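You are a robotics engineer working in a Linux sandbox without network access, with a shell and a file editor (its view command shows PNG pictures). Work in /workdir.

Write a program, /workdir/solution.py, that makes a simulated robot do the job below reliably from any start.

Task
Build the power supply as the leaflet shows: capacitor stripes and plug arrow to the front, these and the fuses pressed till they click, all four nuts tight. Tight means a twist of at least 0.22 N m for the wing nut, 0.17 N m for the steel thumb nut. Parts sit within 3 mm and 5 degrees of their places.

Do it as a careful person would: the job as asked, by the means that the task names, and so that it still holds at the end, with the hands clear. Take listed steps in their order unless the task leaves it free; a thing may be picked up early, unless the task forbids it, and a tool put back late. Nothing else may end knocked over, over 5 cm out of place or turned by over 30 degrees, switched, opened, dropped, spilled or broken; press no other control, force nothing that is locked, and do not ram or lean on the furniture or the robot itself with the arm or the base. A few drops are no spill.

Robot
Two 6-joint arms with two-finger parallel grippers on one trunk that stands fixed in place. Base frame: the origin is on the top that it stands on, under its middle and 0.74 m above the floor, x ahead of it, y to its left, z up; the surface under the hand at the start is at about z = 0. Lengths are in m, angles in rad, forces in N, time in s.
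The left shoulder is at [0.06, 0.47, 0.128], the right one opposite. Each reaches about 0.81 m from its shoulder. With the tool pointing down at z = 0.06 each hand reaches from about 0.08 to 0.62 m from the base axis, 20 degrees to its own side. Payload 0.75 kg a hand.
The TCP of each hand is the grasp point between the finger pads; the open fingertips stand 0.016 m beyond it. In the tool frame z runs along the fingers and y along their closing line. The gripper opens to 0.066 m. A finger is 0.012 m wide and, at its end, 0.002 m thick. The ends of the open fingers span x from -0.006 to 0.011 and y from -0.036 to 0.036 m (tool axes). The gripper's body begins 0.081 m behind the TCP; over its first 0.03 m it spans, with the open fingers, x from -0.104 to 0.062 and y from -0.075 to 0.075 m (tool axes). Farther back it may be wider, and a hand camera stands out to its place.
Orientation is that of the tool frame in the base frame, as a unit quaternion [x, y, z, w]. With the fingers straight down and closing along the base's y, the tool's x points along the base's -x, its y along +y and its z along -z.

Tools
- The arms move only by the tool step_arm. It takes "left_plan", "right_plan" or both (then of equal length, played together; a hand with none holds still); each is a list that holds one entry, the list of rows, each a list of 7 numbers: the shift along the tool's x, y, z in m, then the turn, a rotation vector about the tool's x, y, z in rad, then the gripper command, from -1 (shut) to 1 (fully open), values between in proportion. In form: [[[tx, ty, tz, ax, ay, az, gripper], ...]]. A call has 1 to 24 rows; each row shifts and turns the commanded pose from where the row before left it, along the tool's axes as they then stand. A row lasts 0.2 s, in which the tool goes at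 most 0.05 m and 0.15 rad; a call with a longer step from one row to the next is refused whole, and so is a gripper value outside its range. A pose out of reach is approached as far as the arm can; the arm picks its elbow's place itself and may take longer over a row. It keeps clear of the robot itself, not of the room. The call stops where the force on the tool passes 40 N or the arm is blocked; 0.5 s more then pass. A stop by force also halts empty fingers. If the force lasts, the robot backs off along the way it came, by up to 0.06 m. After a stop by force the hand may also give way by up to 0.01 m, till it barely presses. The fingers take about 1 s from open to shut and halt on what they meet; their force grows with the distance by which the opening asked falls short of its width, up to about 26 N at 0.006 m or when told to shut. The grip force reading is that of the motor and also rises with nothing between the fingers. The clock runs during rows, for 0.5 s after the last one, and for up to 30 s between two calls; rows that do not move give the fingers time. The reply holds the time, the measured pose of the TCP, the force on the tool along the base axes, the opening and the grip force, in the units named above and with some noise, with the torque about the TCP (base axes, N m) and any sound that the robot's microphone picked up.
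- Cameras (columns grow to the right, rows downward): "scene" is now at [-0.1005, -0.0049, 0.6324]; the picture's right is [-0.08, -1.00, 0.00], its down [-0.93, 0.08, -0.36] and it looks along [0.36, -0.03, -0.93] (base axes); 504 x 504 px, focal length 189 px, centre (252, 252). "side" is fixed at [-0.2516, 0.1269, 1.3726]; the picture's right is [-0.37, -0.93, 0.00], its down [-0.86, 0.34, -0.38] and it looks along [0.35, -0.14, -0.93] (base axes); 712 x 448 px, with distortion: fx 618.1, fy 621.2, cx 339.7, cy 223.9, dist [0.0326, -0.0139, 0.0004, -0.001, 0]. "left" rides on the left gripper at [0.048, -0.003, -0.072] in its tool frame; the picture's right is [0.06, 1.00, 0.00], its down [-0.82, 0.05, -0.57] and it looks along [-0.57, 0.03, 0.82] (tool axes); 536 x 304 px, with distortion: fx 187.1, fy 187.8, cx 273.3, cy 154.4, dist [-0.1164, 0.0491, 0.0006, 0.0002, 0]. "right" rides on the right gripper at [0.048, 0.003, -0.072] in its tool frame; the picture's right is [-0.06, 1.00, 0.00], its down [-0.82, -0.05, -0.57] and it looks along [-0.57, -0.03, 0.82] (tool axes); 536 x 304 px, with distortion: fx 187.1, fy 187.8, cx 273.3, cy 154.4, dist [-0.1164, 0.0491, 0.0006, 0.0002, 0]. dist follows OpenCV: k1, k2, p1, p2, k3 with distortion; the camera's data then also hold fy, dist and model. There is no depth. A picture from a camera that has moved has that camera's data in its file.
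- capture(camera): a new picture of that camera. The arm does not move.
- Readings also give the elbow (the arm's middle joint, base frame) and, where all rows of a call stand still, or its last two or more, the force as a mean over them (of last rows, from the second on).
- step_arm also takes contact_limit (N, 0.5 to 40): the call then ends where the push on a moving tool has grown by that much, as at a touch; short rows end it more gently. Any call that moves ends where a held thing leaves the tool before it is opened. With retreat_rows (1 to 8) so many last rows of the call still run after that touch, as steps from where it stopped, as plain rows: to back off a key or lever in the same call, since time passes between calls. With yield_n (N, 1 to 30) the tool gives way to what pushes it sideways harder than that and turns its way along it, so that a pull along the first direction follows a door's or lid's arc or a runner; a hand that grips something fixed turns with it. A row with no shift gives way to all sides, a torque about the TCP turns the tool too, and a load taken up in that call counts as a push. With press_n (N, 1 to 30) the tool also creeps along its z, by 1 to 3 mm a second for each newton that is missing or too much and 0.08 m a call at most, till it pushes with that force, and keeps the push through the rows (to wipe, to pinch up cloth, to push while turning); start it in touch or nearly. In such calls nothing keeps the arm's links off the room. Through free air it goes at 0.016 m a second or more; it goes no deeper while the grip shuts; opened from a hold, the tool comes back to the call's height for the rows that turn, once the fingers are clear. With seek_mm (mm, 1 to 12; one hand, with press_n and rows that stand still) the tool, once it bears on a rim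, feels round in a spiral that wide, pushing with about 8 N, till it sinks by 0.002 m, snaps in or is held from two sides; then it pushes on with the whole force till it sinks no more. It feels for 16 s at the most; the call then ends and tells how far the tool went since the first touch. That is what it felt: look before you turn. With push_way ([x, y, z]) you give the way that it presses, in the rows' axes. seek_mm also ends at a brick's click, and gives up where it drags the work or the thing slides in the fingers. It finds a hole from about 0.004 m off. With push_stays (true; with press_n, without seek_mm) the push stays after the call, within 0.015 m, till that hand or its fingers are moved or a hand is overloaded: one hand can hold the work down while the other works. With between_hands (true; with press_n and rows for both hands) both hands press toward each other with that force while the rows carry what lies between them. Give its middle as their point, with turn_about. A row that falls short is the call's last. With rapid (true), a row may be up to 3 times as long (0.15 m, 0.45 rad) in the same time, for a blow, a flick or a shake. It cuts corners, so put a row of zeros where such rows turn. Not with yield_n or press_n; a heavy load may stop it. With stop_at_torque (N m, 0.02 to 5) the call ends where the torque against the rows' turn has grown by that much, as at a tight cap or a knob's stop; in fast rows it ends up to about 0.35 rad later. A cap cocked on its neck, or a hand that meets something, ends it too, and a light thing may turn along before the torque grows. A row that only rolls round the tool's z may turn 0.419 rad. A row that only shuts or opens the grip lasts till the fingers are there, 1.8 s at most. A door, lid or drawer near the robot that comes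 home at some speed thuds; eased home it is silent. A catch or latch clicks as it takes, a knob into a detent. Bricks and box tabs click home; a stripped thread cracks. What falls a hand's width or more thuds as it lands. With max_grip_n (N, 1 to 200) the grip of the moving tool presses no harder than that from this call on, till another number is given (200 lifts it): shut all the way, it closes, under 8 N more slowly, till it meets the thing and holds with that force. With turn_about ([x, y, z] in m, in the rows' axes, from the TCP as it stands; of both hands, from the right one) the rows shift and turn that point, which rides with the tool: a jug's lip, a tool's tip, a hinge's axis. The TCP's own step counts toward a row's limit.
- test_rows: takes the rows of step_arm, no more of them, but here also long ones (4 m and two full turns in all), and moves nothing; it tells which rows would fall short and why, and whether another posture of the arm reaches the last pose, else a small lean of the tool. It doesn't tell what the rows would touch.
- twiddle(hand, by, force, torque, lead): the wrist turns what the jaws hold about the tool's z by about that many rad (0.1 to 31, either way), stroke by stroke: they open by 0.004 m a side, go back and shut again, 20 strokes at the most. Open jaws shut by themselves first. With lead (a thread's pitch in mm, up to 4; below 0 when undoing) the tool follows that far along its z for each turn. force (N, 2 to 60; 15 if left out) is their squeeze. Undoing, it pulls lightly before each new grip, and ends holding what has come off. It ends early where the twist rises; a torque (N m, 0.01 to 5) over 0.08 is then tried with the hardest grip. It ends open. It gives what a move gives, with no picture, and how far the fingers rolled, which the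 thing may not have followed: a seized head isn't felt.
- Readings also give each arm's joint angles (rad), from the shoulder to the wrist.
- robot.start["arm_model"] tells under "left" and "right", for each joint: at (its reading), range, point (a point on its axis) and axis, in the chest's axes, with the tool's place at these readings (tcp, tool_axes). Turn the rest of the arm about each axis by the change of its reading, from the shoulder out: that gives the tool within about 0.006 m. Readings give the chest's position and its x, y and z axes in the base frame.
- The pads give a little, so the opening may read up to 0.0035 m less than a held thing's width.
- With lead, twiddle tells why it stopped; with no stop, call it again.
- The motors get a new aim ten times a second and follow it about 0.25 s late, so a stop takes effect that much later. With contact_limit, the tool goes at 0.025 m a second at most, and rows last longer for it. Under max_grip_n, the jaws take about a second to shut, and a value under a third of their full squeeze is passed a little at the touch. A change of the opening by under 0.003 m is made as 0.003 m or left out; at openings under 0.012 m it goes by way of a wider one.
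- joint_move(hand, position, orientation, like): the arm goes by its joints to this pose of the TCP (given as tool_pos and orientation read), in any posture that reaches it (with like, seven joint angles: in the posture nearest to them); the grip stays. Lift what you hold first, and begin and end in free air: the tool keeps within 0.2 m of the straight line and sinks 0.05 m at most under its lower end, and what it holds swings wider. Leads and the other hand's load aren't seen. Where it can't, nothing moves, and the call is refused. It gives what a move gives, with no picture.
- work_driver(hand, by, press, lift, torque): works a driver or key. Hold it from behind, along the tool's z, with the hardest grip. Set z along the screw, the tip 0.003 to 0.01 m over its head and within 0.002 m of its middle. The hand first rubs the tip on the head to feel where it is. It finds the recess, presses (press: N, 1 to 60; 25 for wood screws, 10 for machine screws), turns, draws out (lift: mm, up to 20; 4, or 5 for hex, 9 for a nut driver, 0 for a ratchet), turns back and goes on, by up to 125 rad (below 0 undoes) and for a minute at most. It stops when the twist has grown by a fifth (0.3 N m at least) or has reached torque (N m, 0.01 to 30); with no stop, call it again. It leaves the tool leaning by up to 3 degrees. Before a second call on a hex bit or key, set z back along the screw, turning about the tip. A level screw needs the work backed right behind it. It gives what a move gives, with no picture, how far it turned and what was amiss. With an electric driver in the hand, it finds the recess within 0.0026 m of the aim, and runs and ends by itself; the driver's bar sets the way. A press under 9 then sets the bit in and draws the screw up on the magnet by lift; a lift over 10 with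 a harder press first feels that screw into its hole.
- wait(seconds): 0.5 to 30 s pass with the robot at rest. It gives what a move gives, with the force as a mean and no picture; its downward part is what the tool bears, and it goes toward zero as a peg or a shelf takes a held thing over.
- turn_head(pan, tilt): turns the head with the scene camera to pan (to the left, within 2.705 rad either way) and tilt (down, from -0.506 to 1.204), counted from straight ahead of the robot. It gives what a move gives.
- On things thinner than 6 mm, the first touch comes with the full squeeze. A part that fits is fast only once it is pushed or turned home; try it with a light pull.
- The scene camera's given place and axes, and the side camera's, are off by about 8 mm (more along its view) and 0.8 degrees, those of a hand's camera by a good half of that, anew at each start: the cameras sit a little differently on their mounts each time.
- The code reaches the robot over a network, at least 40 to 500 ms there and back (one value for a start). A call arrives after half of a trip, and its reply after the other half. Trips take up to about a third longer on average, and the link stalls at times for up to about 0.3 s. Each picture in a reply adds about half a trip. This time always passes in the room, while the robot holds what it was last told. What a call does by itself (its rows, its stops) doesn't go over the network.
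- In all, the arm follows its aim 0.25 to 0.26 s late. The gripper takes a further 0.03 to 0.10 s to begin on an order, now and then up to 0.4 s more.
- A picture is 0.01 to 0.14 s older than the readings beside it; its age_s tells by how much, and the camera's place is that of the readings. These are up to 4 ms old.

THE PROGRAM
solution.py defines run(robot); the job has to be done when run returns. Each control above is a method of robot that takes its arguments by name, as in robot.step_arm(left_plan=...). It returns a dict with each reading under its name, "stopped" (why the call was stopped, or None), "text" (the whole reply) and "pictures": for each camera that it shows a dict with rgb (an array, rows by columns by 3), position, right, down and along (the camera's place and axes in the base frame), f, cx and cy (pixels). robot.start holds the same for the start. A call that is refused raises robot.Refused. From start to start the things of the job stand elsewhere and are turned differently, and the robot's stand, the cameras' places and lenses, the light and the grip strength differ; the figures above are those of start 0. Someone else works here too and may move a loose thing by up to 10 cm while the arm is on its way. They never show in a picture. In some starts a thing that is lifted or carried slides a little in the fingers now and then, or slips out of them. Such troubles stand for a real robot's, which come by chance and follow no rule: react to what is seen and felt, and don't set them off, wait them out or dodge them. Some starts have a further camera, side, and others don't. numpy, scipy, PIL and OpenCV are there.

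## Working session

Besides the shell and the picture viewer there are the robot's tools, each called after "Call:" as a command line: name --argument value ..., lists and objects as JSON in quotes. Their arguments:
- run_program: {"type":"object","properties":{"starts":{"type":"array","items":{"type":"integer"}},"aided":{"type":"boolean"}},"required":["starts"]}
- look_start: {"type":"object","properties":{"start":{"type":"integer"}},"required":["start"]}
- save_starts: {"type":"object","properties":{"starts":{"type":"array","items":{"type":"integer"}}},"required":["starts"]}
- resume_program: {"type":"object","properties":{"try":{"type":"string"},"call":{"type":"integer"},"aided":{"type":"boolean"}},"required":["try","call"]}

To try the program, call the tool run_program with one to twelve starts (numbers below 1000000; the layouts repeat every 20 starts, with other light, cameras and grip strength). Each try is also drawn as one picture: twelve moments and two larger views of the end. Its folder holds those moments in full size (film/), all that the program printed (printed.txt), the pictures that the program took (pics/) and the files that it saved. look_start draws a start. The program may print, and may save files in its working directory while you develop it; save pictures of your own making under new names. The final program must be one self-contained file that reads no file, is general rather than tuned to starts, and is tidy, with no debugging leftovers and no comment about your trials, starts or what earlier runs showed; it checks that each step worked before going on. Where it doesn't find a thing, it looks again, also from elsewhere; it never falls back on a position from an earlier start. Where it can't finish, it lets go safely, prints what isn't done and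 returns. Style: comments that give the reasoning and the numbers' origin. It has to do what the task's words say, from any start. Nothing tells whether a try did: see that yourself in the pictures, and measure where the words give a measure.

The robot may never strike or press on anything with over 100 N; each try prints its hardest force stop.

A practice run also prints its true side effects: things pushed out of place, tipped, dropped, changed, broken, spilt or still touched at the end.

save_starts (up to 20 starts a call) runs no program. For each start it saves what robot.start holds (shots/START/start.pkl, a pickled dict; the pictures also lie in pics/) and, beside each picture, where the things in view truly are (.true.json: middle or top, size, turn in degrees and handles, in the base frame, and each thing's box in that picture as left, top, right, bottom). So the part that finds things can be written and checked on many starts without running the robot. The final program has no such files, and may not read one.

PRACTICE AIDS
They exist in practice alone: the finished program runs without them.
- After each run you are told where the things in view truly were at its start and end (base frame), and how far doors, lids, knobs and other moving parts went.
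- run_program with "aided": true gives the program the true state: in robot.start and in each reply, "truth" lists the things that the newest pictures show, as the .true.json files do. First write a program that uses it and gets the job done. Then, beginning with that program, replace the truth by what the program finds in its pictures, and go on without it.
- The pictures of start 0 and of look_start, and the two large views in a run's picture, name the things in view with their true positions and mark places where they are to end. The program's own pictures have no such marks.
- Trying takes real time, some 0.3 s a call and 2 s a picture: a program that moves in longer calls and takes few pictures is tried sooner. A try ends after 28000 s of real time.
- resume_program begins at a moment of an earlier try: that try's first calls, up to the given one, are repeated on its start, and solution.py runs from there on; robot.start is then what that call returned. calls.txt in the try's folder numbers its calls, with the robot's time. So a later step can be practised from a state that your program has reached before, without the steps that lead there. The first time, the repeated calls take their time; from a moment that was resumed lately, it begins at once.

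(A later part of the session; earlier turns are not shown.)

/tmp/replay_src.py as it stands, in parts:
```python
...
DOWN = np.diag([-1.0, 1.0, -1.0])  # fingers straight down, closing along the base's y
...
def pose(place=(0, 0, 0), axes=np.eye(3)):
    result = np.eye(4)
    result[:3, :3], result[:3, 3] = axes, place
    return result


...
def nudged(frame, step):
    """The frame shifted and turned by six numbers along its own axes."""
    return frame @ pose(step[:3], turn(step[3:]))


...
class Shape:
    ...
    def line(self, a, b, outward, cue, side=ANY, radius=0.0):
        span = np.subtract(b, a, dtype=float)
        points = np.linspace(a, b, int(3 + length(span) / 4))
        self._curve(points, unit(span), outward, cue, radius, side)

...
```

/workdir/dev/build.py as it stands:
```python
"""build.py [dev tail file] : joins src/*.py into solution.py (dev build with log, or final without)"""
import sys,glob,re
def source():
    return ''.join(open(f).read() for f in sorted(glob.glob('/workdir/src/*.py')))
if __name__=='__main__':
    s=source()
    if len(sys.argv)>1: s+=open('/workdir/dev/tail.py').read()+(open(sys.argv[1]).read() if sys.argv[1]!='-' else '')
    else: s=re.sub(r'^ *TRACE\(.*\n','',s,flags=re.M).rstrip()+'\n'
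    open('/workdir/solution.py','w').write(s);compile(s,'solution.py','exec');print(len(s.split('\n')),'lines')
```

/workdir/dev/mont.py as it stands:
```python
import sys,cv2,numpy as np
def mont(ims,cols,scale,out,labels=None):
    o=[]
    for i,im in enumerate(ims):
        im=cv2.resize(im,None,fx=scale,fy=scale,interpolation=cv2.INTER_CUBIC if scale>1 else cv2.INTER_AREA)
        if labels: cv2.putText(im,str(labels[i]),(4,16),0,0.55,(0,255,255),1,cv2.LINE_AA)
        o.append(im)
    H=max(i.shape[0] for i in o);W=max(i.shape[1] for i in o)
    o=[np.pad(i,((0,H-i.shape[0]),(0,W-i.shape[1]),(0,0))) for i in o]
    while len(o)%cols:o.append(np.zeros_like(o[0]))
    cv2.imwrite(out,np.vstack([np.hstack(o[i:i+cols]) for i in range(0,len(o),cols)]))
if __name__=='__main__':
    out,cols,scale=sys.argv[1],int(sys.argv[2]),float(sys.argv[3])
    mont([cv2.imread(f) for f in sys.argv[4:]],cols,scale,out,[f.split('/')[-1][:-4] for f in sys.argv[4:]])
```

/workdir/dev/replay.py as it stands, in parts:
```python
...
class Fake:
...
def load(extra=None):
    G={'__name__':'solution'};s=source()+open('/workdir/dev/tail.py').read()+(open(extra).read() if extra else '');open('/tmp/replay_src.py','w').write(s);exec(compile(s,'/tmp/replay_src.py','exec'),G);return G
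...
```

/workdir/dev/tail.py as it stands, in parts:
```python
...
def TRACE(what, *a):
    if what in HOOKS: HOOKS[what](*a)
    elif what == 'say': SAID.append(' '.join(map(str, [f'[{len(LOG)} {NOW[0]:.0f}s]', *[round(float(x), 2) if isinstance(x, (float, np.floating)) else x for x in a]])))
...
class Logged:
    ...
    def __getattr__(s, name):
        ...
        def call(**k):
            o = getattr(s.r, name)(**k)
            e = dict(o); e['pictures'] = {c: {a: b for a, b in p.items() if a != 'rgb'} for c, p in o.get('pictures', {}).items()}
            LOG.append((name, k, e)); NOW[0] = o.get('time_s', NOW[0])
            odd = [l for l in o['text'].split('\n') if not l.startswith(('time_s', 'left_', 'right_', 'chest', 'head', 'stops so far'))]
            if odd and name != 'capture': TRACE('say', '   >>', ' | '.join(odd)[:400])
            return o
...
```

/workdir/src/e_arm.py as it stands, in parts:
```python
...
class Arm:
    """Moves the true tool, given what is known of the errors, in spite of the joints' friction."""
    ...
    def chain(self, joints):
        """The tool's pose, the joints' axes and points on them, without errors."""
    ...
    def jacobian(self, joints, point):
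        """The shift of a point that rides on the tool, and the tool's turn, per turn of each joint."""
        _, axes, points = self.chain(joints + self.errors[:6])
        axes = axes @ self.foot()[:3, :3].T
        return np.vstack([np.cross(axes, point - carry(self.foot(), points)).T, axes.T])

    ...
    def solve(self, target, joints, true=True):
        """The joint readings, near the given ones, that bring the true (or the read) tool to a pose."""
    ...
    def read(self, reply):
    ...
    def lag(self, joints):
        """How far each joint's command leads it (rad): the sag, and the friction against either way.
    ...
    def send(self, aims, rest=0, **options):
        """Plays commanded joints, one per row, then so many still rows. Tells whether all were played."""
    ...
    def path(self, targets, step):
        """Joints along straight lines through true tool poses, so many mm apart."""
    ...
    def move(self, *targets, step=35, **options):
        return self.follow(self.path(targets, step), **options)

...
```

```bash
cd /workdir && export OMP_NUM_THREADS=1 OPENBLAS_NUM_THREADS=1 && sed -i "s/'left_', 'right_', 'chest'/'left_', 'right_', 'left joints allow', 'right joints allow', 'chest'/" dev/tail.py && cat > dev/joints.py <<'E'
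"""commanded and measured joints of a logged try"""
import sys;sys.path.insert(0,'/workdir/dev')
from replay import *
G=load();globals().update({k:G[k] for k in 'Arm pose turn nudged'.split()})
def track(run):
    f=Fake(run);arms={h:Arm(f,h) for h in('left','right')};cmd={h:a.chain(a.aim)[0] for h,a in arms.items()};out=[]
    for i,(n,k,o) in enumerate(f.log):
        if n!='step_arm':continue
        h='left' if 'left_plan' in k else 'right';a=arms[h];q0=a.joints.copy();aims=[a.aim.copy()]
        for r in k[h+'_plan'][0]:
            cmd[h]=nudged(cmd[h],np.array(r[:6]));a.aim=a.solve(cmd[h],a.aim,true=False);aims.append(a.aim.copy())
        a.read(o);out.append(dict(i=i+1,h=h,q0=q0,q1=a.joints.copy(),aims=np.array(aims),F=a.force,T=a.torque,arm=a))
    return out
E
cat > /tmp/j1.py <<'E'
import sys;sys.path.insert(0,'/workdir/dev')
from joints import *
np.set_printoptions(precision=1,suppress=True,linewidth=200)
im=np.full((1200,1500,3),255,np.uint8)
for s in range(4):
    for e in track(f'008_start{s}'):
        if abs(e['F'][:2]).max()>2:continue
        for j in range(5):
            x=(e['aims'][-1]-e['q0'])[j]*1e3;y=(e['aims'][-1]-e['q1'])[j]*1e3
            c=(0,0,255) if len(e['aims'])==2 else (255,0,0)
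            if e['h']=='right':c=(0,160,0)
            o=-15 if j==1 else -5 if j==2 else 0
            cv2.circle(im,(int(150+300*j+np.clip(x-o,-28,28)*5),int(150+300*s-(y-o)*(6 if j==1 else 12))),2,c,-1)
    for j in range(5):
        cv2.rectangle(im,(300*j,300*s),(300*j+300,300*s+300),(0,0,0))
        for t in(-10,-5,0,5,10):cv2.line(im,(300*j,150+300*s-t*12),(300*j+300,150+300*s-t*12),(200,200,200))
        for t in(-20,-10,0,10,20):cv2.line(im,(300*j+150+5*t,300*s),(300*j+150+5*t,300+300*s),(200,200,200))
cv2.imwrite('/tmp/o.png',im)
E
python3 /tmp/j1.py
```

```text
(no output)
```

View /tmp/o.png

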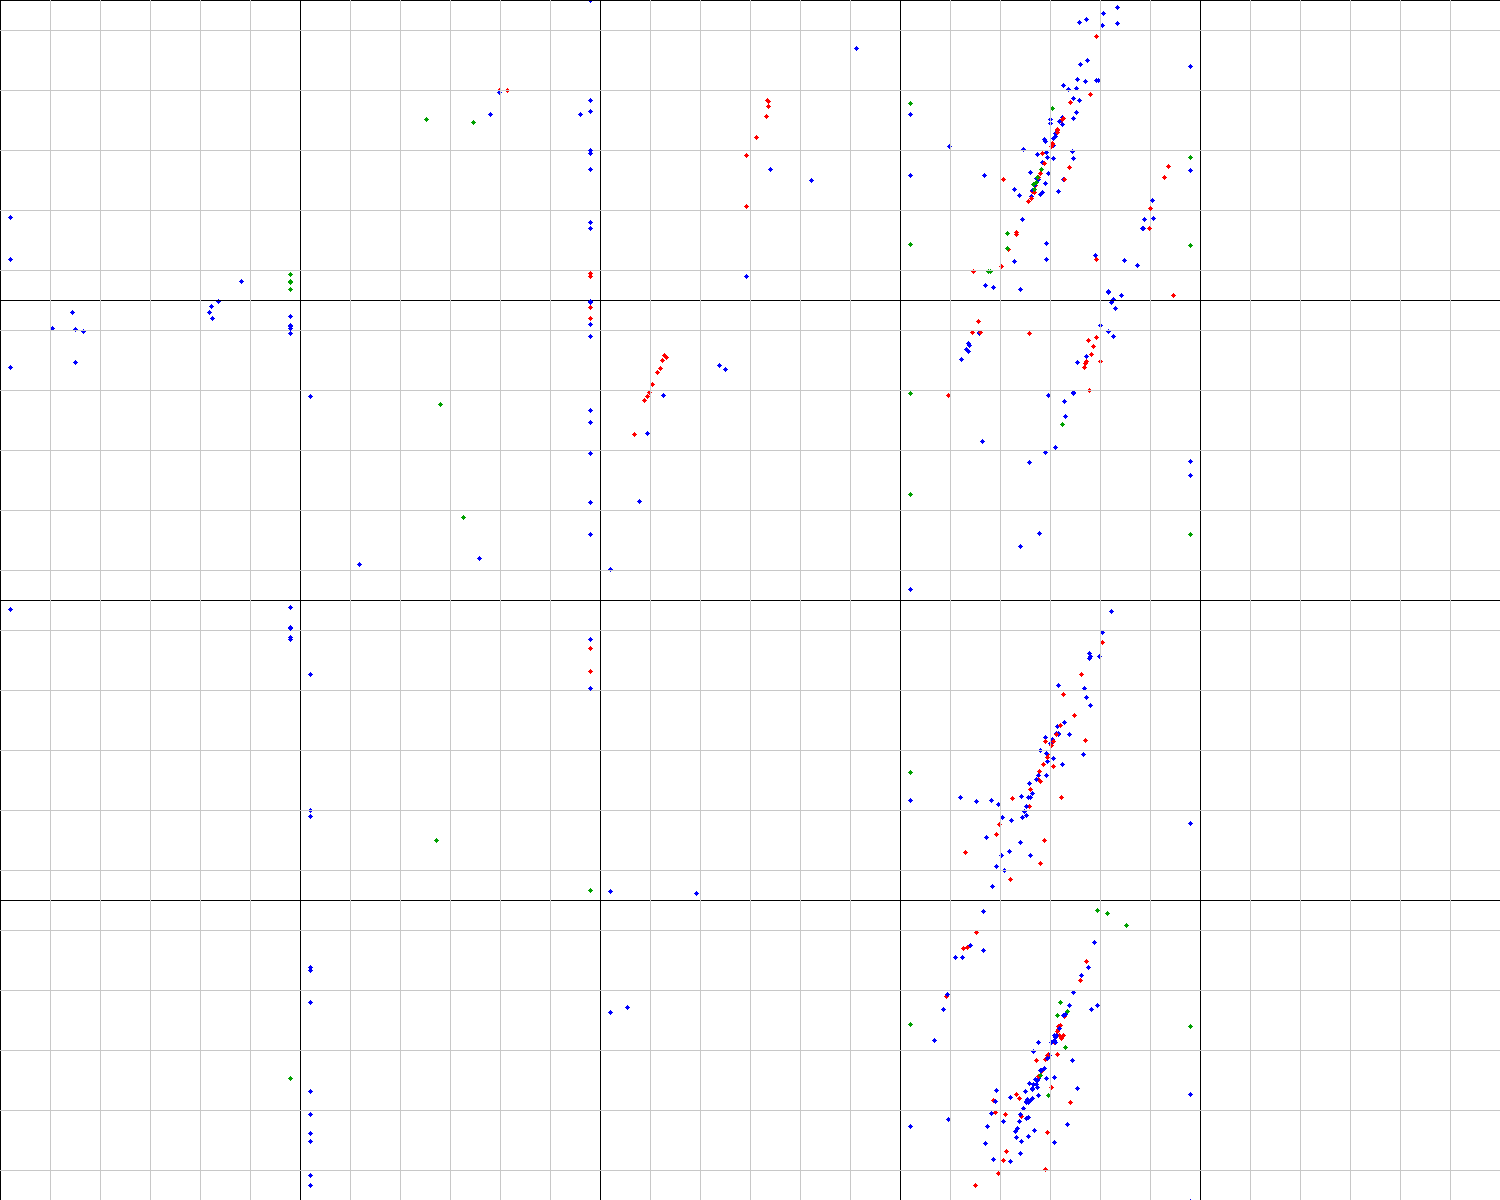

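```bash
cd /workdir && export OMP_NUM_THREADS=1 OPENBLAS_NUM_THREADS=1 && sed -i 's/np.array(r\[:6\]))/np.array(r[:6])*[1e3,1e3,1e3,1,1,1])/' dev/joints.py && python3 /tmp/j1.py
```

```text
(no output)
```

View /tmp/o.png

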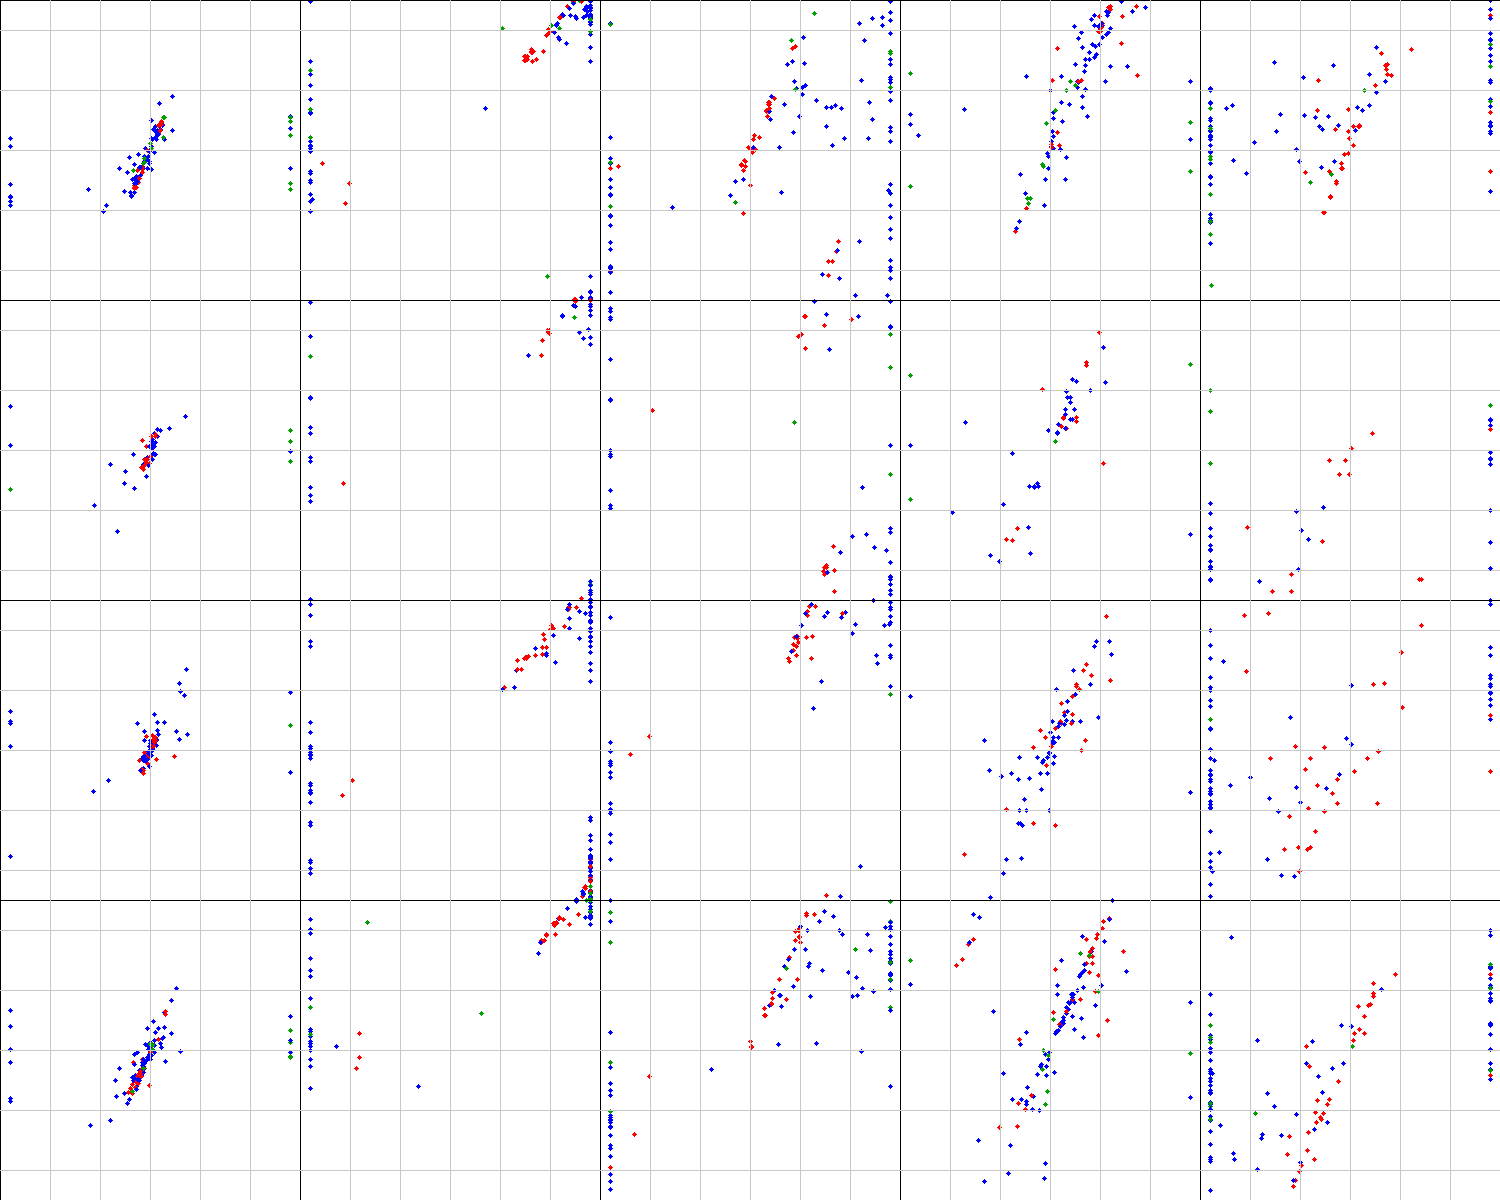

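```bash
cd /workdir && export OMP_NUM_THREADS=1 OPENBLAS_NUM_THREADS=1 && cat >> dev/joints.py <<'E'
def fixed(run,h):
    from scipy.optimize import least_squares
    es=[e for e in track(run) if e['h']==h];a=es[0]['arm']
    for e in es:e['Ji']=np.linalg.inv(a.jacobian(e['q1'],np.array([270,0,100.])))
    A=[];b=[]
    for e in es:
        sag,fr=a.lag(e['q1']);d=e['q1']-e['q0'];last=e['aims'][-1]-e['aims'][max(0,len(e['aims'])-3)]
        for j in range(6):
            if abs(d[j])>0.02 and abs(last[j])>0.006 and abs(e['F'][:2]).max()<2:w=1;s=np.sign(last[j])
            elif j==3:w=0.5;s=0
            else:continue
            r=np.zeros(12);r[:6]=e['Ji'][j];r[6+j]=-s*fr[j];A.append(w*r);b.append(-w*(e['aims'][-1]-e['q1']-sag)[j])
    x=np.linalg.lstsq(np.array(A),np.array(b),rcond=None)[0]
    for e in es:e['aims']=e['aims']+e['Ji']@x[:6]
    print(run,h,(x*np.r_[1,1,1,1e3,1e3,1e3,[1]*6]).round(2),(np.array(A)@x-b).std())
    return es
E
sed -i "s/for e in track(f'008_start{s}'):/for e in fixed(f'008_start{s}','left'):/" /tmp/j1.py; python3 /tmp/j1.py
```

```text
008_start0 left [  0.9  -0.4   5.9 -10.1 -13.9  -0.7   1.9   1.1   0.8   1.3   0.8   1.1] 0.0029977930365996863
008_start1 left [  1.3  -1.9   8.4 -13.2  -8.7   5.1   0.5   1.    1.1   1.7   1.2   1.9] 0.0024318375351981216
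008_start2 left [ -1.8  -3.1   7.2 -15.1 -10.   -6.5   2.9   1.    1.1   0.4   1.2   1.3] 0.002758888931184825
008_start3 left [  1.    0.1   8.5 -13.9 -12.1   0.5   1.    1.1   0.9   0.6   0.9   0.6] 0.002615244966297016
```

View /tmp/o.png

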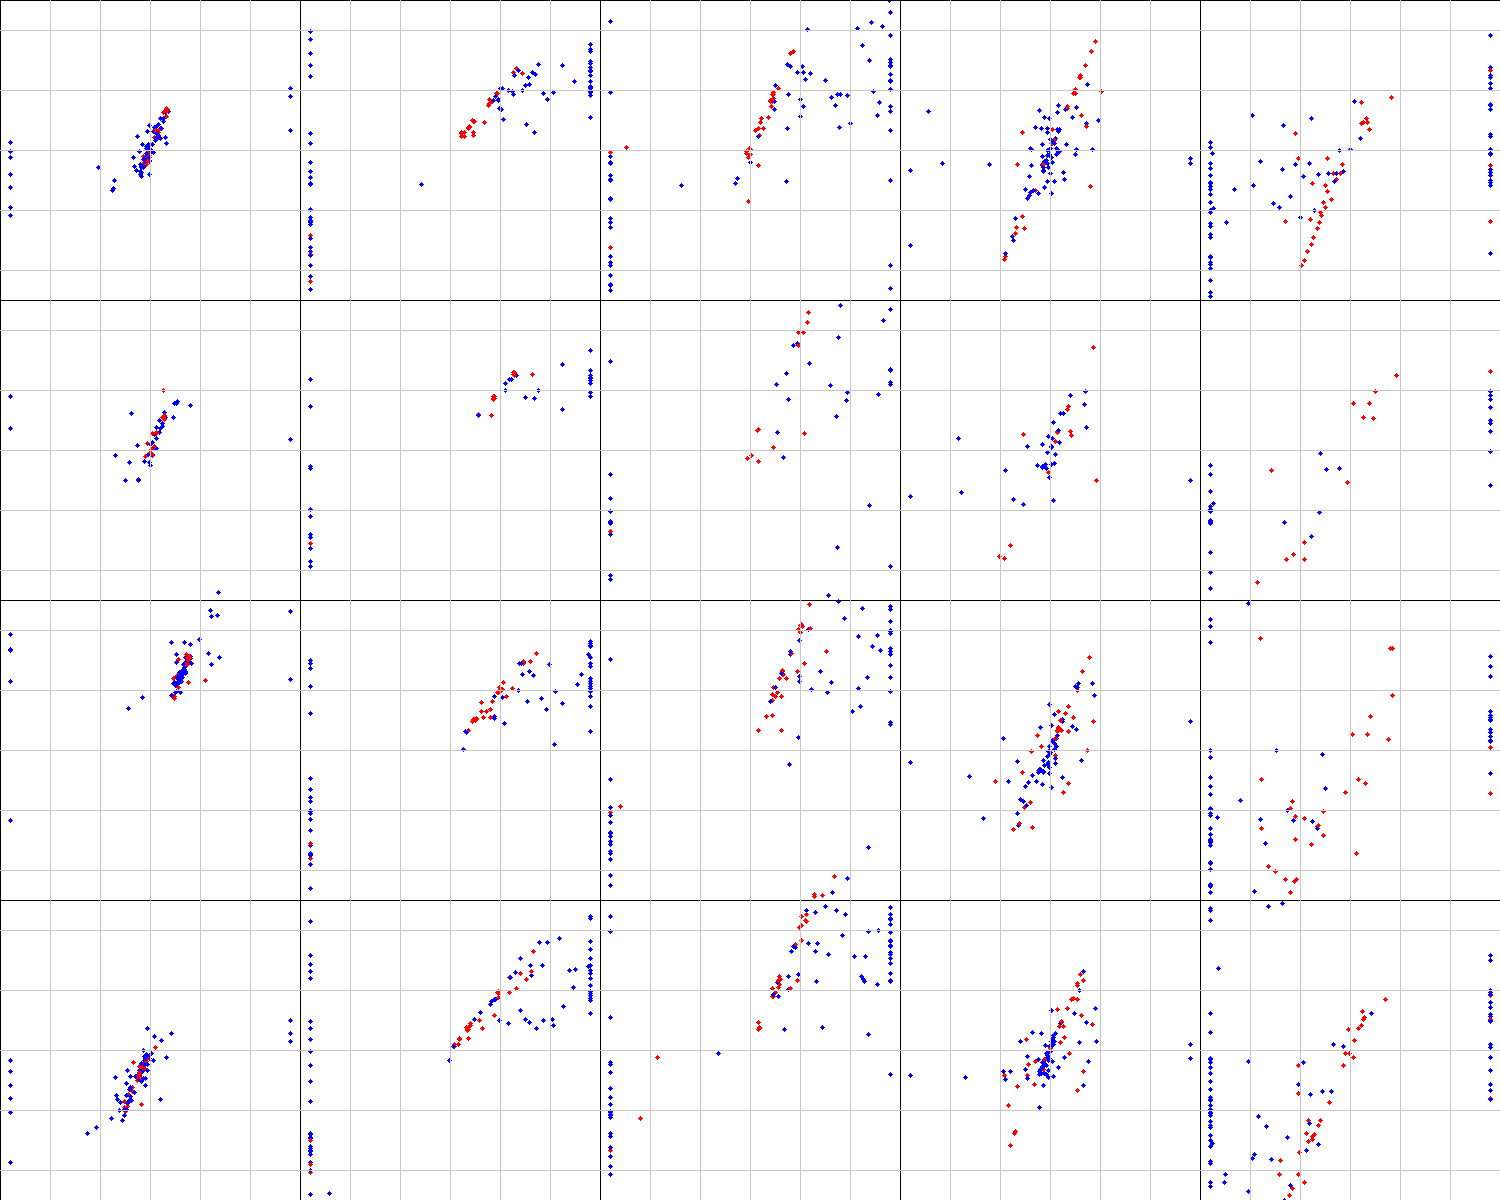

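```bash
cd /workdir && export OMP_NUM_THREADS=1 OPENBLAS_NUM_THREADS=1 && cat > /tmp/j2.py <<'E'
import sys;sys.path.insert(0,'/workdir/dev')
from joints import *
np.set_printoptions(precision=1,suppress=True,linewidth=200,sign=' ',floatmode='fixed')
for e in fixed('008_start0','left'):
    if 58<=e['i']<=69 or 116<=e['i']<=126 or 200<=e['i']<=210:
        a=e['arm'];J=a.jacobian(e['q1'],a.chain(e['q1'])[0][:3,3]);tau=J.T@np.r_[e['F']/1000,e['T']]
        c=a.chain(e['aims'][-1])[0];m=a.chain(e['q1'])[0]
        print(e['i'],len(e['aims'])-1,'dcmd',(e['aims'][-1]-e['aims'][0])[:5]*1e3,'dq',(e['q1']-e['q0'])[:5]*1e3,'lag',(e['aims'][-1]-e['q1'])[:5]*1e3,'tau*10',tau[:5]*10)
E
python3 /tmp/j2.py
```

```text
008_start0 left [  0.9  -0.4   5.9 -10.1 -13.9  -0.7   1.9   1.1   0.8   1.3   0.8   1.1] 0.0029977930365996863
58 5 dcmd [  2.5  10.8  10.7   2.8 -18.5] dq [ -1.0   8.3  16.1   1.1 -22.3] lag [ 1.8 -0.9 -3.2  0.1  2.8] tau*10 [ 4.9 -9.1 -6.4  1.5  0.5]
60 1 dcmd [-0.0 -0.0  0.0  5.8 -5.5] dq [ 0.7  2.7 -0.3 -0.0 -0.1] lag [ 1.1 -3.6 -2.9  5.9 -2.5] tau*10 [ 2.2 -1.8  6.2  0.7  5.5]
61 1 dcmd [ 0.0  0.0 -0.0 -0.4 -1.6] dq [-0.1  3.3  0.0  0.0 -0.3] lag [ 1.2 -6.8 -2.9  5.5 -3.8] tau*10 [ 0.2 -4.7 10.4 -0.6  9.6]
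62 1 dcmd [-0.0 -0.0  0.0  1.4 -2.3] dq [-0.0  0.2  0.0  0.0 -0.1] lag [ 1.2 -7.0 -3.0  7.0 -6.1] tau*10 [  2.1   0.3  11.8   0.5   8.4]
63 1 dcmd [-0.0 -0.0  0.0  1.2 -1.3] dq [-0.4  0.3 -0.2 11.2 -4.7] lag [ 1.6 -7.3 -2.7 -3.0 -2.8] tau*10 [ 0.3 -0.7  2.7  0.1  3.3]
64 1 dcmd [ 0.0  0.0 -0.0 -6.0 -0.0] dq [ 0.1  0.2 -0.4  0.1 -0.3] lag [ 1.5 -7.5 -2.4 -9.1 -2.5] tau*10 [ 3.0 -0.7 -0.4  2.1  0.9]
65 1 dcmd [ 0.0  0.0  0.0 -1.5  9.2] dq [-0.1 -0.5  0.8 -9.2  5.6] lag [ 1.6 -7.0 -3.2 -1.5  1.1] tau*10 [-1.2 -3.7  4.5 -0.3  4.0]
66 1 dcmd [-0.0 -0.0  0.0  4.9 -5.9] dq [-0.0 -0.5  0.7 -0.0 -1.9] lag [ 1.6 -6.5 -3.8  3.5 -2.9] tau*10 [-1.4 -2.2  1.3 -0.8  2.9]
67 1 dcmd [-0.0 -0.0  0.0  1.3 -0.8] dq [ 0.0  0.4 -0.4 -0.0  0.4] lag [ 1.6 -6.9 -3.4  4.7 -4.1] tau*10 [ 1.2 -3.5  0.3  0.2  2.8]
68 3 dcmd [  1.8   5.4 -11.3  -3.7   6.5] dq [-0.1  1.4 -2.5  0.2 -1.0] lag [  3.5  -2.9 -12.1   0.9   3.4] tau*10 [-3.7  1.7 10.1 -1.3  6.7]
69 5 dcmd [ -2.1   3.6  17.3  -2.2 -11.1] dq [  0.3   3.6   7.3  -0.2 -10.3] lag [ 1.1 -2.9 -2.2 -1.2  2.6] tau*10 [-1.1 -2.7 -1.6 -0.4  1.1]
116 4 dcmd [  0.7   6.8  14.3  -1.0 -19.9] dq [ -0.1   2.9  13.3   0.1 -16.3] lag [-0.7 -8.1 -1.3  1.0 -3.0] tau*10 [ 1.0  7.1  3.6  0.4  0.1]
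118 1 dcmd [-0.0 -0.0  0.0 -0.0  6.9] dq [ 0.4  2.4  0.9  0.1  2.2] lag [ -1.2 -10.4  -2.3   0.8   1.7] tau*10 [ 0.2 10.8 10.6 -0.7  1.9]
119 1 dcmd [ 0.0  0.0 -0.0  0.0 -6.3] dq [ 0.1 -0.3  1.0  0.1 -1.1] lag [ -1.3 -10.1  -3.2   0.8  -3.5] tau*10 [-0.6  8.2  7.3  0.0  2.1]
120 1 dcmd [ 0.0  0.0 -0.0  0.0 -1.3] dq [-0.1  0.2 -0.0  0.3 -0.0] lag [ -1.2 -10.3  -3.2   0.5  -4.8] tau*10 [-1.3  6.4  8.5 -0.1  3.8]
121 1 dcmd [ 0.0  0.0 -0.0  0.0 -1.3] dq [ 0.0  0.0  0.0  0.0  0.0] lag [ -1.2 -10.3  -3.2   0.5  -6.1] tau*10 [-1.8  8.1  6.4 -0.3  1.5]
122 1 dcmd [ 0.0  0.0 -0.0  0.0 -1.2] dq [ 0.0  0.0  0.0  0.0  0.0] lag [ -1.2 -10.3  -3.2   0.6  -7.3] tau*10 [  1.3  12.5  13.1   0.6   4.1]
123 1 dcmd [ 0.0  0.0 -0.0  0.0 -1.2] dq [ 0.0  0.0  0.0  0.0  0.0] lag [ -1.2 -10.3  -3.2   0.6  -8.5] tau*10 [ 0.7  8.6  9.0  0.7  3.2]
124 1 dcmd [ 0.0  0.0 -0.0  0.0 -1.2] dq [ 0.0  0.0  0.0  0.0  0.0] lag [ -1.2 -10.3  -3.2   0.6  -9.7] tau*10 [ 2.5  8.7  7.2  0.9  1.8]
125 1 dcmd [ 0.0  0.0 -0.0  0.0 -1.2] dq [ -0.1   1.8   3.0  -1.2 -12.2] lag [ -1.1 -12.1  -6.3   1.7   1.3] tau*10 [ 0.4  9.9  6.3 -0.0  0.1]
126 2 dcmd [-3.3 -7.2  0.5  4.6  4.5] dq [-0.1 -0.3  1.5  1.1  4.8] lag [ -4.3 -18.9  -7.3   5.2   1.0] tau*10 [-0.4 12.9  0.6 -0.6 -5.1]
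200 5 dcmd [  1.6   9.8  11.8  -0.4 -17.6] dq [  0.5  11.1  11.8   2.1 -16.9] lag [ 3.2 -6.6 -0.6 -2.0 -1.0] tau*10 [ 3.5 -2.8 -2.1  1.0  0.5]
202 1 dcmd [ 0.0 -0.0  0.0  5.2  6.8] dq [-0.2  4.5 -0.2 -0.1  7.8] lag [  3.4 -11.1  -0.4   3.3  -2.0] tau*10 [-4.2 -1.7  6.4 -1.6  5.0]
203 1 dcmd [ 0.0 -0.0  0.0  1.7 -6.0] dq [-0.1 -0.1 -0.0  0.4 -2.2] lag [  3.5 -11.0  -0.4   4.7  -5.8] tau*10 [ 0.3 -1.1  0.1 -0.8  1.4]
204 1 dcmd [ 0.0 -0.0  0.0  1.4  0.1] dq [ 0.1  0.3 -0.1  0.0 -0.2] lag [  3.4 -11.3  -0.2   6.0  -5.5] tau*10 [ 6.3 -6.5 -2.0  2.4  2.4]
205 1 dcmd [ 0.0 -0.0  0.0  1.0 -1.1] dq [ 0.0  0.0  0.0  0.0  0.0] lag [  3.4 -11.3  -0.2   7.0  -6.6] tau*10 [ 3.0 -2.8  0.1  1.0  2.2]
206 1 dcmd [ 0.0 -0.0  0.0  1.2 -1.2] dq [ 0.1 -0.1  0.1  0.1  0.1] lag [  3.2 -11.2  -0.3   8.2  -7.8] tau*10 [ 0.9 -1.7  3.8 -0.1  3.8]
207 1 dcmd [ 0.0 -0.0  0.0  0.9 -1.3] dq [ 0.0  0.0  0.0  0.0  0.0] lag [  3.2 -11.2  -0.3   9.0  -9.2] tau*10 [ 1.6  1.8  7.1  0.2  4.6]
208 1 dcmd [ 0.0 -0.0  0.0  1.2 -1.2] dq [ 0.5  0.1  0.4  5.3 -9.7] lag [  2.8 -11.3  -0.7   4.9  -0.7] tau*10 [-0.7 -4.4 -6.6 -0.7 -2.4]
209 1 dcmd [ -0.0   0.0  -0.0 -11.4   9.0] dq [-0.4 -0.0  0.7 -5.2  3.9] lag [  3.2 -11.3  -1.4  -1.2   4.4] tau*10 [-1.7 -4.4 -3.6 -0.6 -1.3]
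210 2 dcmd [  2.1 -28.5   7.3  -5.9 -15.8] dq [ 2.0 -3.6  5.7 -7.1 -9.0] lag [  3.2 -36.1   0.2  -0.1  -2.4] tau*10 [ -0.3  -0.2 -17.4  -0.2 -12.7]
```

```bash
cd /workdir && cat > /tmp/x3.py <<'E'
def experiment(robot):
    a=Arm(robot,'left')
    a.move(pose((260,80,150),DOWN),rest=3)
    np.set_printoptions(precision=1,floatmode='fixed',linewidth=250)
    def test(j,A,n=12,d=0.001):
        q0=a.joints.copy();out=[];taus=[]
        for s in [1]*n+[-1]*n:
            aim=a.aim.copy();aim[j]+=s*d
            a.send([aim+np.eye(6)[5]*A,aim] if A else [aim])
            out.append((a.joints-q0)[j]*1e3)
        TRACE('say','j',j+1,'A',A,np.array(out))
    for A in (0,0.01,0.02,0.04,0.08):test(3,A)
    for A in (0,0.08):
        test(4,A);test(0,A,12,0.0005);test(2,A,12,0.0015);test(1,A,12,0.003)
E
python3 dev/build.py /tmp/x3.py
```

```text
1196 lines
```

Call:
run_program --starts '[0]' --aided true

```text
start 0: the program ran to its end; ended at 288 s after 313 calls; force stops 0; side effects: none; picture: runs/009_start0/film.png
truly, at the start (base frame, m): red rubber pad middle [0.327, 0.235, 0.016], turned -90.0 degrees; ring transformer middle [0.203, 0.24, 0.019], turned -90.0 degrees; clamp disc middle [0.32, 0.323, 0.016], turned -90.0 degrees; red rubber pad middle [0.327, 0.153, 0.016], turned -90.0 degrees; ring transformer middle [0.203, 0.153, 0.019], turned -90.0 degrees; clamp disc middle [0.21, 0.323, 0.016], turned -90.0 degrees; white spacer middle [0.28, -0.175, 0.012], turned -90.0 degrees; white spacer middle [0.235, -0.175, 0.012], turned -90.0 degrees; white spacer middle [0.28, -0.223, 0.012], turned -90.0 degrees; white spacer middle [0.235, -0.223, 0.012], turned -90.0 degrees; regulator board middle [0.307, -0.33, 0.031],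 turned -90.0 degrees; wing nut middle [0.268, 0.277, 0.014], turned -78.0 degrees; wing nut middle [0.268, 0.195, 0.014], turned -103.0 degrees; steel thumb nut middle [0.185, -0.173, 0.012], turned -90.0 degrees; steel thumb nut middle [0.185, -0.227, 0.012], turned -90.0 degrees; blue capacitor middle [0.337, -0.173, 0.025], turned -55.0 degrees
truly, at the end (base frame, m): red rubber pad middle [0.327, 0.235, 0.016], turned -90.0 degrees; ring transformer middle [0.203, 0.24, 0.019], turned -90.0 degrees; clamp disc middle [0.32, 0.323, 0.016], turned -90.0 degrees; red rubber pad middle [0.327, 0.153, 0.016], turned -90.0 degrees; ring transformer middle [0.203, 0.153, 0.019], turned -90.0 degrees; clamp disc middle [0.21, 0.323, 0.016], turned -90.0 degrees; white spacer middle [0.28, -0.175, 0.012], turned -90.0 degrees; white spacer middle [0.235, -0.175, 0.012], turned -90.0 degrees; white spacer middle [0.28, -0.223, 0.012], turned -90.0 degrees; white spacer middle [0.235, -0.223, 0.012], turned -90.0 degrees; regulator board middle [0.307, -0.33, 0.031], turned -90.0 degrees; wing nut middle [0.268, 0.277, 0.014], turned -78.0 degrees; wing nut middle [0.268, 0.195, 0.014], turned -103.0 degrees; steel thumb nut middle [0.185, -0.173, 0.012], turned -90.0 degrees; steel thumb nut middle [0.185, -0.227, 0.012], turned -90.0 degrees; blue capacitor middle [0.337, -0.173, 0.025], turned -55.0 degrees
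end 313 288.0 2
```

```bash
cd /workdir && cat runs/009_start0/said.txt | tr -s ' '
```

```text
[25 21s] j 4 A 0 [-0.1 -0.1 -0.1 -0.1 -0.1 -0.1 7.2 7.2 7.2 7.2 7.2 7.2 7.2 7.2 7.2 7.2 7.2 7.2 7.2 7.2 7.2 -1.8 -0.2 -0.2]
[49 45s] j 4 A 0.01 [-0.0 -0.0 -0.2 0.1 0.0 0.0 0.0 2.0 6.9 6.9 6.8 6.8 5.0 5.0 5.1 5.1 5.1 5.1 4.9 4.9 4.9 4.9 4.6 -4.1]
[73 69s] j 4 A 0.02 [-0.1 -0.4 3.8 4.0 3.9 3.8 9.2 7.2 7.2 7.1 7.3 7.1 7.4 7.0 7.3 7.0 7.5 7.4 6.0 6.1 6.3 6.1 1.7 1.6]
[97 92s] j 4 A 0.04 [ 0.1 0.0 0.0 0.3 4.3 4.4 4.4 4.4 9.2 7.5 7.5 10.5 10.5 10.4 10.5 9.8 4.9 4.8 4.6 4.3 3.0 2.4 2.4 2.4]
[121 117s] j 4 A 0.08 [ 0.0 0.1 0.2 0.1 0.0 0.1 0.1 0.1 0.2 5.2 5.3 5.3 5.3 5.4 5.7 5.7 0.3 0.3 0.3 0.4 0.1 0.6 -3.8 -4.2]
[145 135s] j 5 A 0 [ 0.0 0.0 -0.3 -0.3 -0.3 -0.3 -0.3 -0.3 -0.3 -0.3 5.1 5.1 5.1 5.1 5.1 5.1 5.1 5.5 5.3 5.3 5.3 5.3 5.3 0.5]
[169 154s] j 1 A 0 [0.0 0.0 0.0 0.0 0.0 0.0 0.0 0.0 0.5 0.6 0.7 3.5 3.5 3.7 3.7 3.7 3.7 3.7 3.7 3.7 3.7 3.7 3.7 3.7]
[193 173s] j 3 A 0 [ 0.0 0.2 0.6 -0.1 0.1 0.1 3.5 3.9 9.0 9.0 13.0 13.2 13.2 13.0 13.0 13.0 12.8 8.7 8.7 8.0 5.9 3.5 1.7 -1.7]
[217 192s] j 2 A 0 [ 0.1 0.4 2.4 6.0 6.4 12.8 12.9 12.8 22.0 22.2 22.5 25.0 25.4 24.8 24.8 24.8 25.1 25.3 25.5 25.7 25.4 25.3 24.2 24.3]
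[241 216s] j 5 A 0.08 [-0.3 0.8 0.9 0.9 4.9 6.3 6.1 9.8 7.9 8.0 8.2 8.6 8.6 9.9 10.5 7.9 7.9 7.8 7.9 2.9 4.3 4.5 4.9 3.0]
[265 240s] j 1 A 0.08 [-0.0 -0.0 0.4 -0.2 -0.2 -0.2 -0.2 0.9 1.9 1.8 1.9 2.0 2.0 2.0 1.9 1.8 1.7 1.8 1.8 1.8 1.8 1.8 1.8 1.8]
[289 264s] j 3 A 0.08 [-0.0 3.3 3.2 6.8 6.7 9.9 10.0 13.3 13.3 14.8 14.8 18.6 18.6 18.3 17.2 16.8 16.8 16.4 16.8 15.1 13.4 4.3 4.7 2.1]
[313 288s] j 2 A 0.08 [-0.0 -0.4 -0.5 -0.4 -0.4 -0.5 2.9 5.0 10.4 10.7 16.7 17.2 16.7 16.7 17.1 16.8 16.6 16.7 16.6 14.4 11.1 7.0 6.3 1.8]
```

```bash
cd /workdir && cat > /tmp/x3.py <<'E'
def experiment(robot):
    a=Arm(robot,'left')
    a.move(pose((260,80,150),DOWN),rest=3)
    np.set_printoptions(precision=1,floatmode='fixed',linewidth=250)
    def test(js,P,n=14,d=0.001):
        e=np.eye(6)[js].sum(0);out=[];a0=a.aim.copy()
        for s in range(n):
            aim=a0+e*s*d
            a.send([aim+e*p/1000 for p in P])
            out.append((aim-a.joints)*1e3)
        out=np.array(out)
        for j in js:TRACE('say','j',j+1,P,out[:,j])
        TRACE('say','   sd',out[1:].std(0))
    for P in ([-15,0],[-15,-7.5,0],[15,-15,0],[-30,0],[-10,0],[-20,-20,0],[-20,-20,-10,0]):test([3,4],P)
    for P in ([-8,0],[-8,-8,0],[-12,-12,-6,0]):test([0],P,d=0.0005)
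E
python3 dev/build.py /tmp/x3.py
```

```text
1197 lines
```

Call:
run_program --starts '[0]' --aided true

```text
start 0: the program ran to its end; ended at 164 s after 141 calls; force stops 0; side effects: none; picture: runs/010_start0/film.png
truly, at the start (base frame, m): red rubber pad middle [0.327, 0.235, 0.016], turned -90.0 degrees; ring transformer middle [0.203, 0.24, 0.019], turned -90.0 degrees; clamp disc middle [0.32, 0.323, 0.016], turned -90.0 degrees; red rubber pad middle [0.327, 0.153, 0.016], turned -90.0 degrees; ring transformer middle [0.203, 0.153, 0.019], turned -90.0 degrees; clamp disc middle [0.21, 0.323, 0.016], turned -90.0 degrees; white spacer middle [0.28, -0.175, 0.012], turned -90.0 degrees; white spacer middle [0.235, -0.175, 0.012], turned -90.0 degrees; white spacer middle [0.28, -0.223, 0.012], turned -90.0 degrees; white spacer middle [0.235, -0.223, 0.012], turned -90.0 degrees; regulator board middle [0.307, -0.33, 0.031], turned -90.0 degrees; wing nut middle [0.268, 0.277, 0.014], turned -78.0 degrees; wing nut middle [0.268, 0.195, 0.014], turned -103.0 degrees; steel thumb nut middle [0.185, -0.173, 0.012], turned -90.0 degrees; steel thumb nut middle [0.185, -0.227, 0.012], turned -90.0 degrees; blue capacitor middle [0.337, -0.173, 0.025], turned -55.0 degrees
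truly, at the end (base frame, m): red rubber pad middle [0.327, 0.235, 0.016], turned -90.0 degrees; ring transformer middle [0.203, 0.24, 0.019], turned -90.0 degrees; clamp disc middle [0.32, 0.323, 0.016], turned -90.0 degrees; red rubber pad middle [0.327, 0.153, 0.016], turned -90.0 degrees; ring transformer middle [0.203, 0.153, 0.019], turned -90.0 degrees; clamp disc middle [0.21, 0.323, 0.016], turned -90.0 degrees; white spacer middle [0.28, -0.175, 0.012], turned -90.0 degrees; white spacer middle [0.235, -0.175, 0.012], turned -90.0 degrees; white spacer middle [0.28, -0.223, 0.012], turned -90.0 degrees; white spacer middle [0.235, -0.223, 0.012], turned -90.0 degrees; regulator board middle [0.307, -0.33, 0.031], turned -90.0 degrees; wing nut middle [0.268, 0.277, 0.014], turned -78.0 degrees; wing nut middle [0.268, 0.195, 0.014], turned -103.0 degrees; steel thumb nut middle [0.185, -0.173, 0.012], turned -90.0 degrees; steel thumb nut middle [0.185, -0.227, 0.012], turned -90.0 degrees; blue capacitor middle [0.337, -0.173, 0.025], turned -55.0 degrees
end 141 163.6 1
```

```bash
cd /workdir && cat runs/010_start0/said.txt | tr -s ' '
```

```text
[15 16s] j 4 [-15, 0] [ 9.6 7.4 6.9 9.5 10.9 12.0 12.4 8.9 5.9 11.5 9.4 10.5 11.9 9.3]
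[15 16s] j 5 [-15, 0] [ 3.1 5.7 7.0 -0.9 7.4 2.2 3.7 4.8 9.1 4.8 8.3 6.9 4.5 7.2]
[15 16s] sd [0.3 0.5 0.3 2.0 2.6 0.2]
[29 33s] j 4 [-15, -7.5, 0] [ 9.2 10.5 9.5 5.7 12.0 11.3 14.1 11.0 8.9 9.7 10.6 8.3 7.2 11.9]
[29 33s] j 5 [-15, -7.5, 0] [ 7.2 13.7 3.8 11.9 8.3 8.7 14.9 10.8 11.6 18.0 9.9 19.4 20.1 15.0]
[29 33s] sd [0.9 0.1 4.3 2.1 4.5 1.4]
[43 50s] j 4 [15, -15, 0] [12.0 14.5 10.7 11.3 11.2 9.6 9.0 9.5 9.7 10.4 14.9 12.5 9.7 10.5]
[43 50s] j 5 [15, -15, 0] [15.1 15.8 12.2 20.2 14.0 11.0 11.7 12.7 10.2 11.7 13.1 15.8 13.9 10.7]
[43 50s] sd [0.3 0.4 0.7 1.8 2.6 1.1]
[57 64s] j 4 [-30, 0] [12.9 12.0 9.8 12.1 13.3 13.7 13.8 13.2 13.8 11.5 12.4 9.8 8.9 7.8]
[57 64s] j 5 [-30, 0] [11.9 17.4 14.7 15.5 14.5 15.9 16.4 15.5 14.4 17.2 18.4 14.3 16.9 17.0]
[57 64s] sd [0.2 0.3 1.3 1.9 1.3 1.4]
[71 77s] j 4 [-10, 0] [10.0 12.5 8.8 11.0 5.1 9.7 5.8 9.5 7.4 6.7 9.4 5.1 5.2 7.3]
[71 77s] j 5 [-10, 0] [ 9.8 10.8 10.0 11.1 11.6 15.3 16.7 13.3 14.6 15.9 13.0 13.6 16.4 19.0]
[71 77s] sd [0.3 0.2 1.1 2.3 2.6 0.1]
[85 94s] j 4 [-20, -20, 0] [ 5.5 10.1 10.7 10.0 7.8 10.9 5.9 8.6 7.7 7.8 10.0 9.4 10.6 7.9]
[85 94s] j 5 [-20, -20, 0] [13.9 13.6 12.2 10.6 16.0 14.0 18.0 19.3 17.0 16.1 15.8 9.9 15.1 20.4]
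[85 94s] sd [0.3 0.2 0.3 1.5 3.0 0.6]
[99 114s] j 4 [-20, -20, -10, 0] [ 5.6 5.8 10.2 11.1 9.2 10.0 9.1 8.0 9.1 8.2 9.4 9.0 6.3 9.2]
[99 114s] j 5 [-20, -20, -10, 0] [17.8 14.2 15.5 14.0 10.6 20.2 17.6 10.9 19.0 10.0 12.1 16.8 16.3 18.5]
[99 114s] sd [0.3 0.3 0.8 1.4 3.3 0.5]
[113 127s] j 1 [-8, 0] [-2.0 -1.5 -1.0 -0.5 0.0 0.2 -0.9 -0.4 -0.1 0.5 -0.1 -1.1 -0.5 -1.5]
[113 127s] sd [0.6 0.3 0.3 0.3 1.9 0.9]
[127 144s] j 1 [-8, -8, 0] [ 0.7 -0.9 -1.5 -2.5 0.6 3.0 1.6 1.9 2.3 2.8 2.7 1.4 1.6 2.1]
[127 144s] sd [1.7 0.2 0.3 1.9 1.0 2.3]
[141 164s] j 1 [-12, -12, -6, 0] [ 2.1 3.0 -0.3 0.3 3.2 0.9 3.1 1.4 1.2 0.7 -0.1 3.5 2.6 1.1]
[141 164s] sd [1.3 0.2 1.0 0.7 1.3 1.0]
```

```bash
cd /workdir && export OMP_NUM_THREADS=1 OPENBLAS_NUM_THREADS=1 && cat > /tmp/j2.py <<'E'
import sys;sys.path.insert(0,'/workdir/dev')
from joints import *
def plot(series,out,W=1500,H=110):
    im=np.full((H*len(series),W,3),255,np.uint8)
    for k,(name,*ys) in enumerate(series):
        lo=min(y.min() for y in ys);hi=max(y.max() for y in ys)
        for y,c in zip(ys,[(255,0,0),(0,0,255)]):
            p=np.c_[np.arange(len(y))*(W-10)/len(y)+5,H*k+H-5-(y-lo)/(hi-lo+1e-9)*(H-10)].astype(np.int32)
            cv2.polylines(im,[p],False,c,1,cv2.LINE_AA)
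            for q in p:cv2.circle(im,tuple(int(v) for v in q),1,c,-1)
        cv2.putText(im,f'{name} {lo:.1f}..{hi:.1f}',(5,H*k+14),0,.5,(0,0,0));cv2.line(im,(0,H*k),(W,H*k),(0,0,0))
    cv2.imwrite(out,im)
es=track(sys.argv[1])[1:]
a=es[0]['arm']
C=np.array([e['aims'][-1] for e in es]);Q=np.array([e['q1'] for e in es])
tau=np.array([a.jacobian(e['q1'],a.chain(e['q1'])[0][:3,3]).T@np.r_[e['F']/1000,e['T']] for e in es])
r=G['unit']((a.chain(Q[0])[0][:3,3]-a.points[0])*[1,1,0]);B=np.array([r,np.cross([0,0,1],r),[0,0,1]])
D=np.array([B@(a.chain(c)[0][:3,3]-a.chain(q)[0][:3,3]) for c,q in zip(C,Q)])
plot([(f'j{j+1}',(C[:,j]-Q[0,j])*1e3-np.mean(C[:,j]-Q[:,j])*1e3,(Q[:,j]-Q[0,j])*1e3) for j in range(6)]+[(n,D[:,i]) for i,n in enumerate(['rad','tan','z'])]+[(f'tau{j+1}',tau[:,j]) for j in (3,4)],'/tmp/o.png')
E
python3 /tmp/j2.py 010_start0
```

```text
(no output)
```

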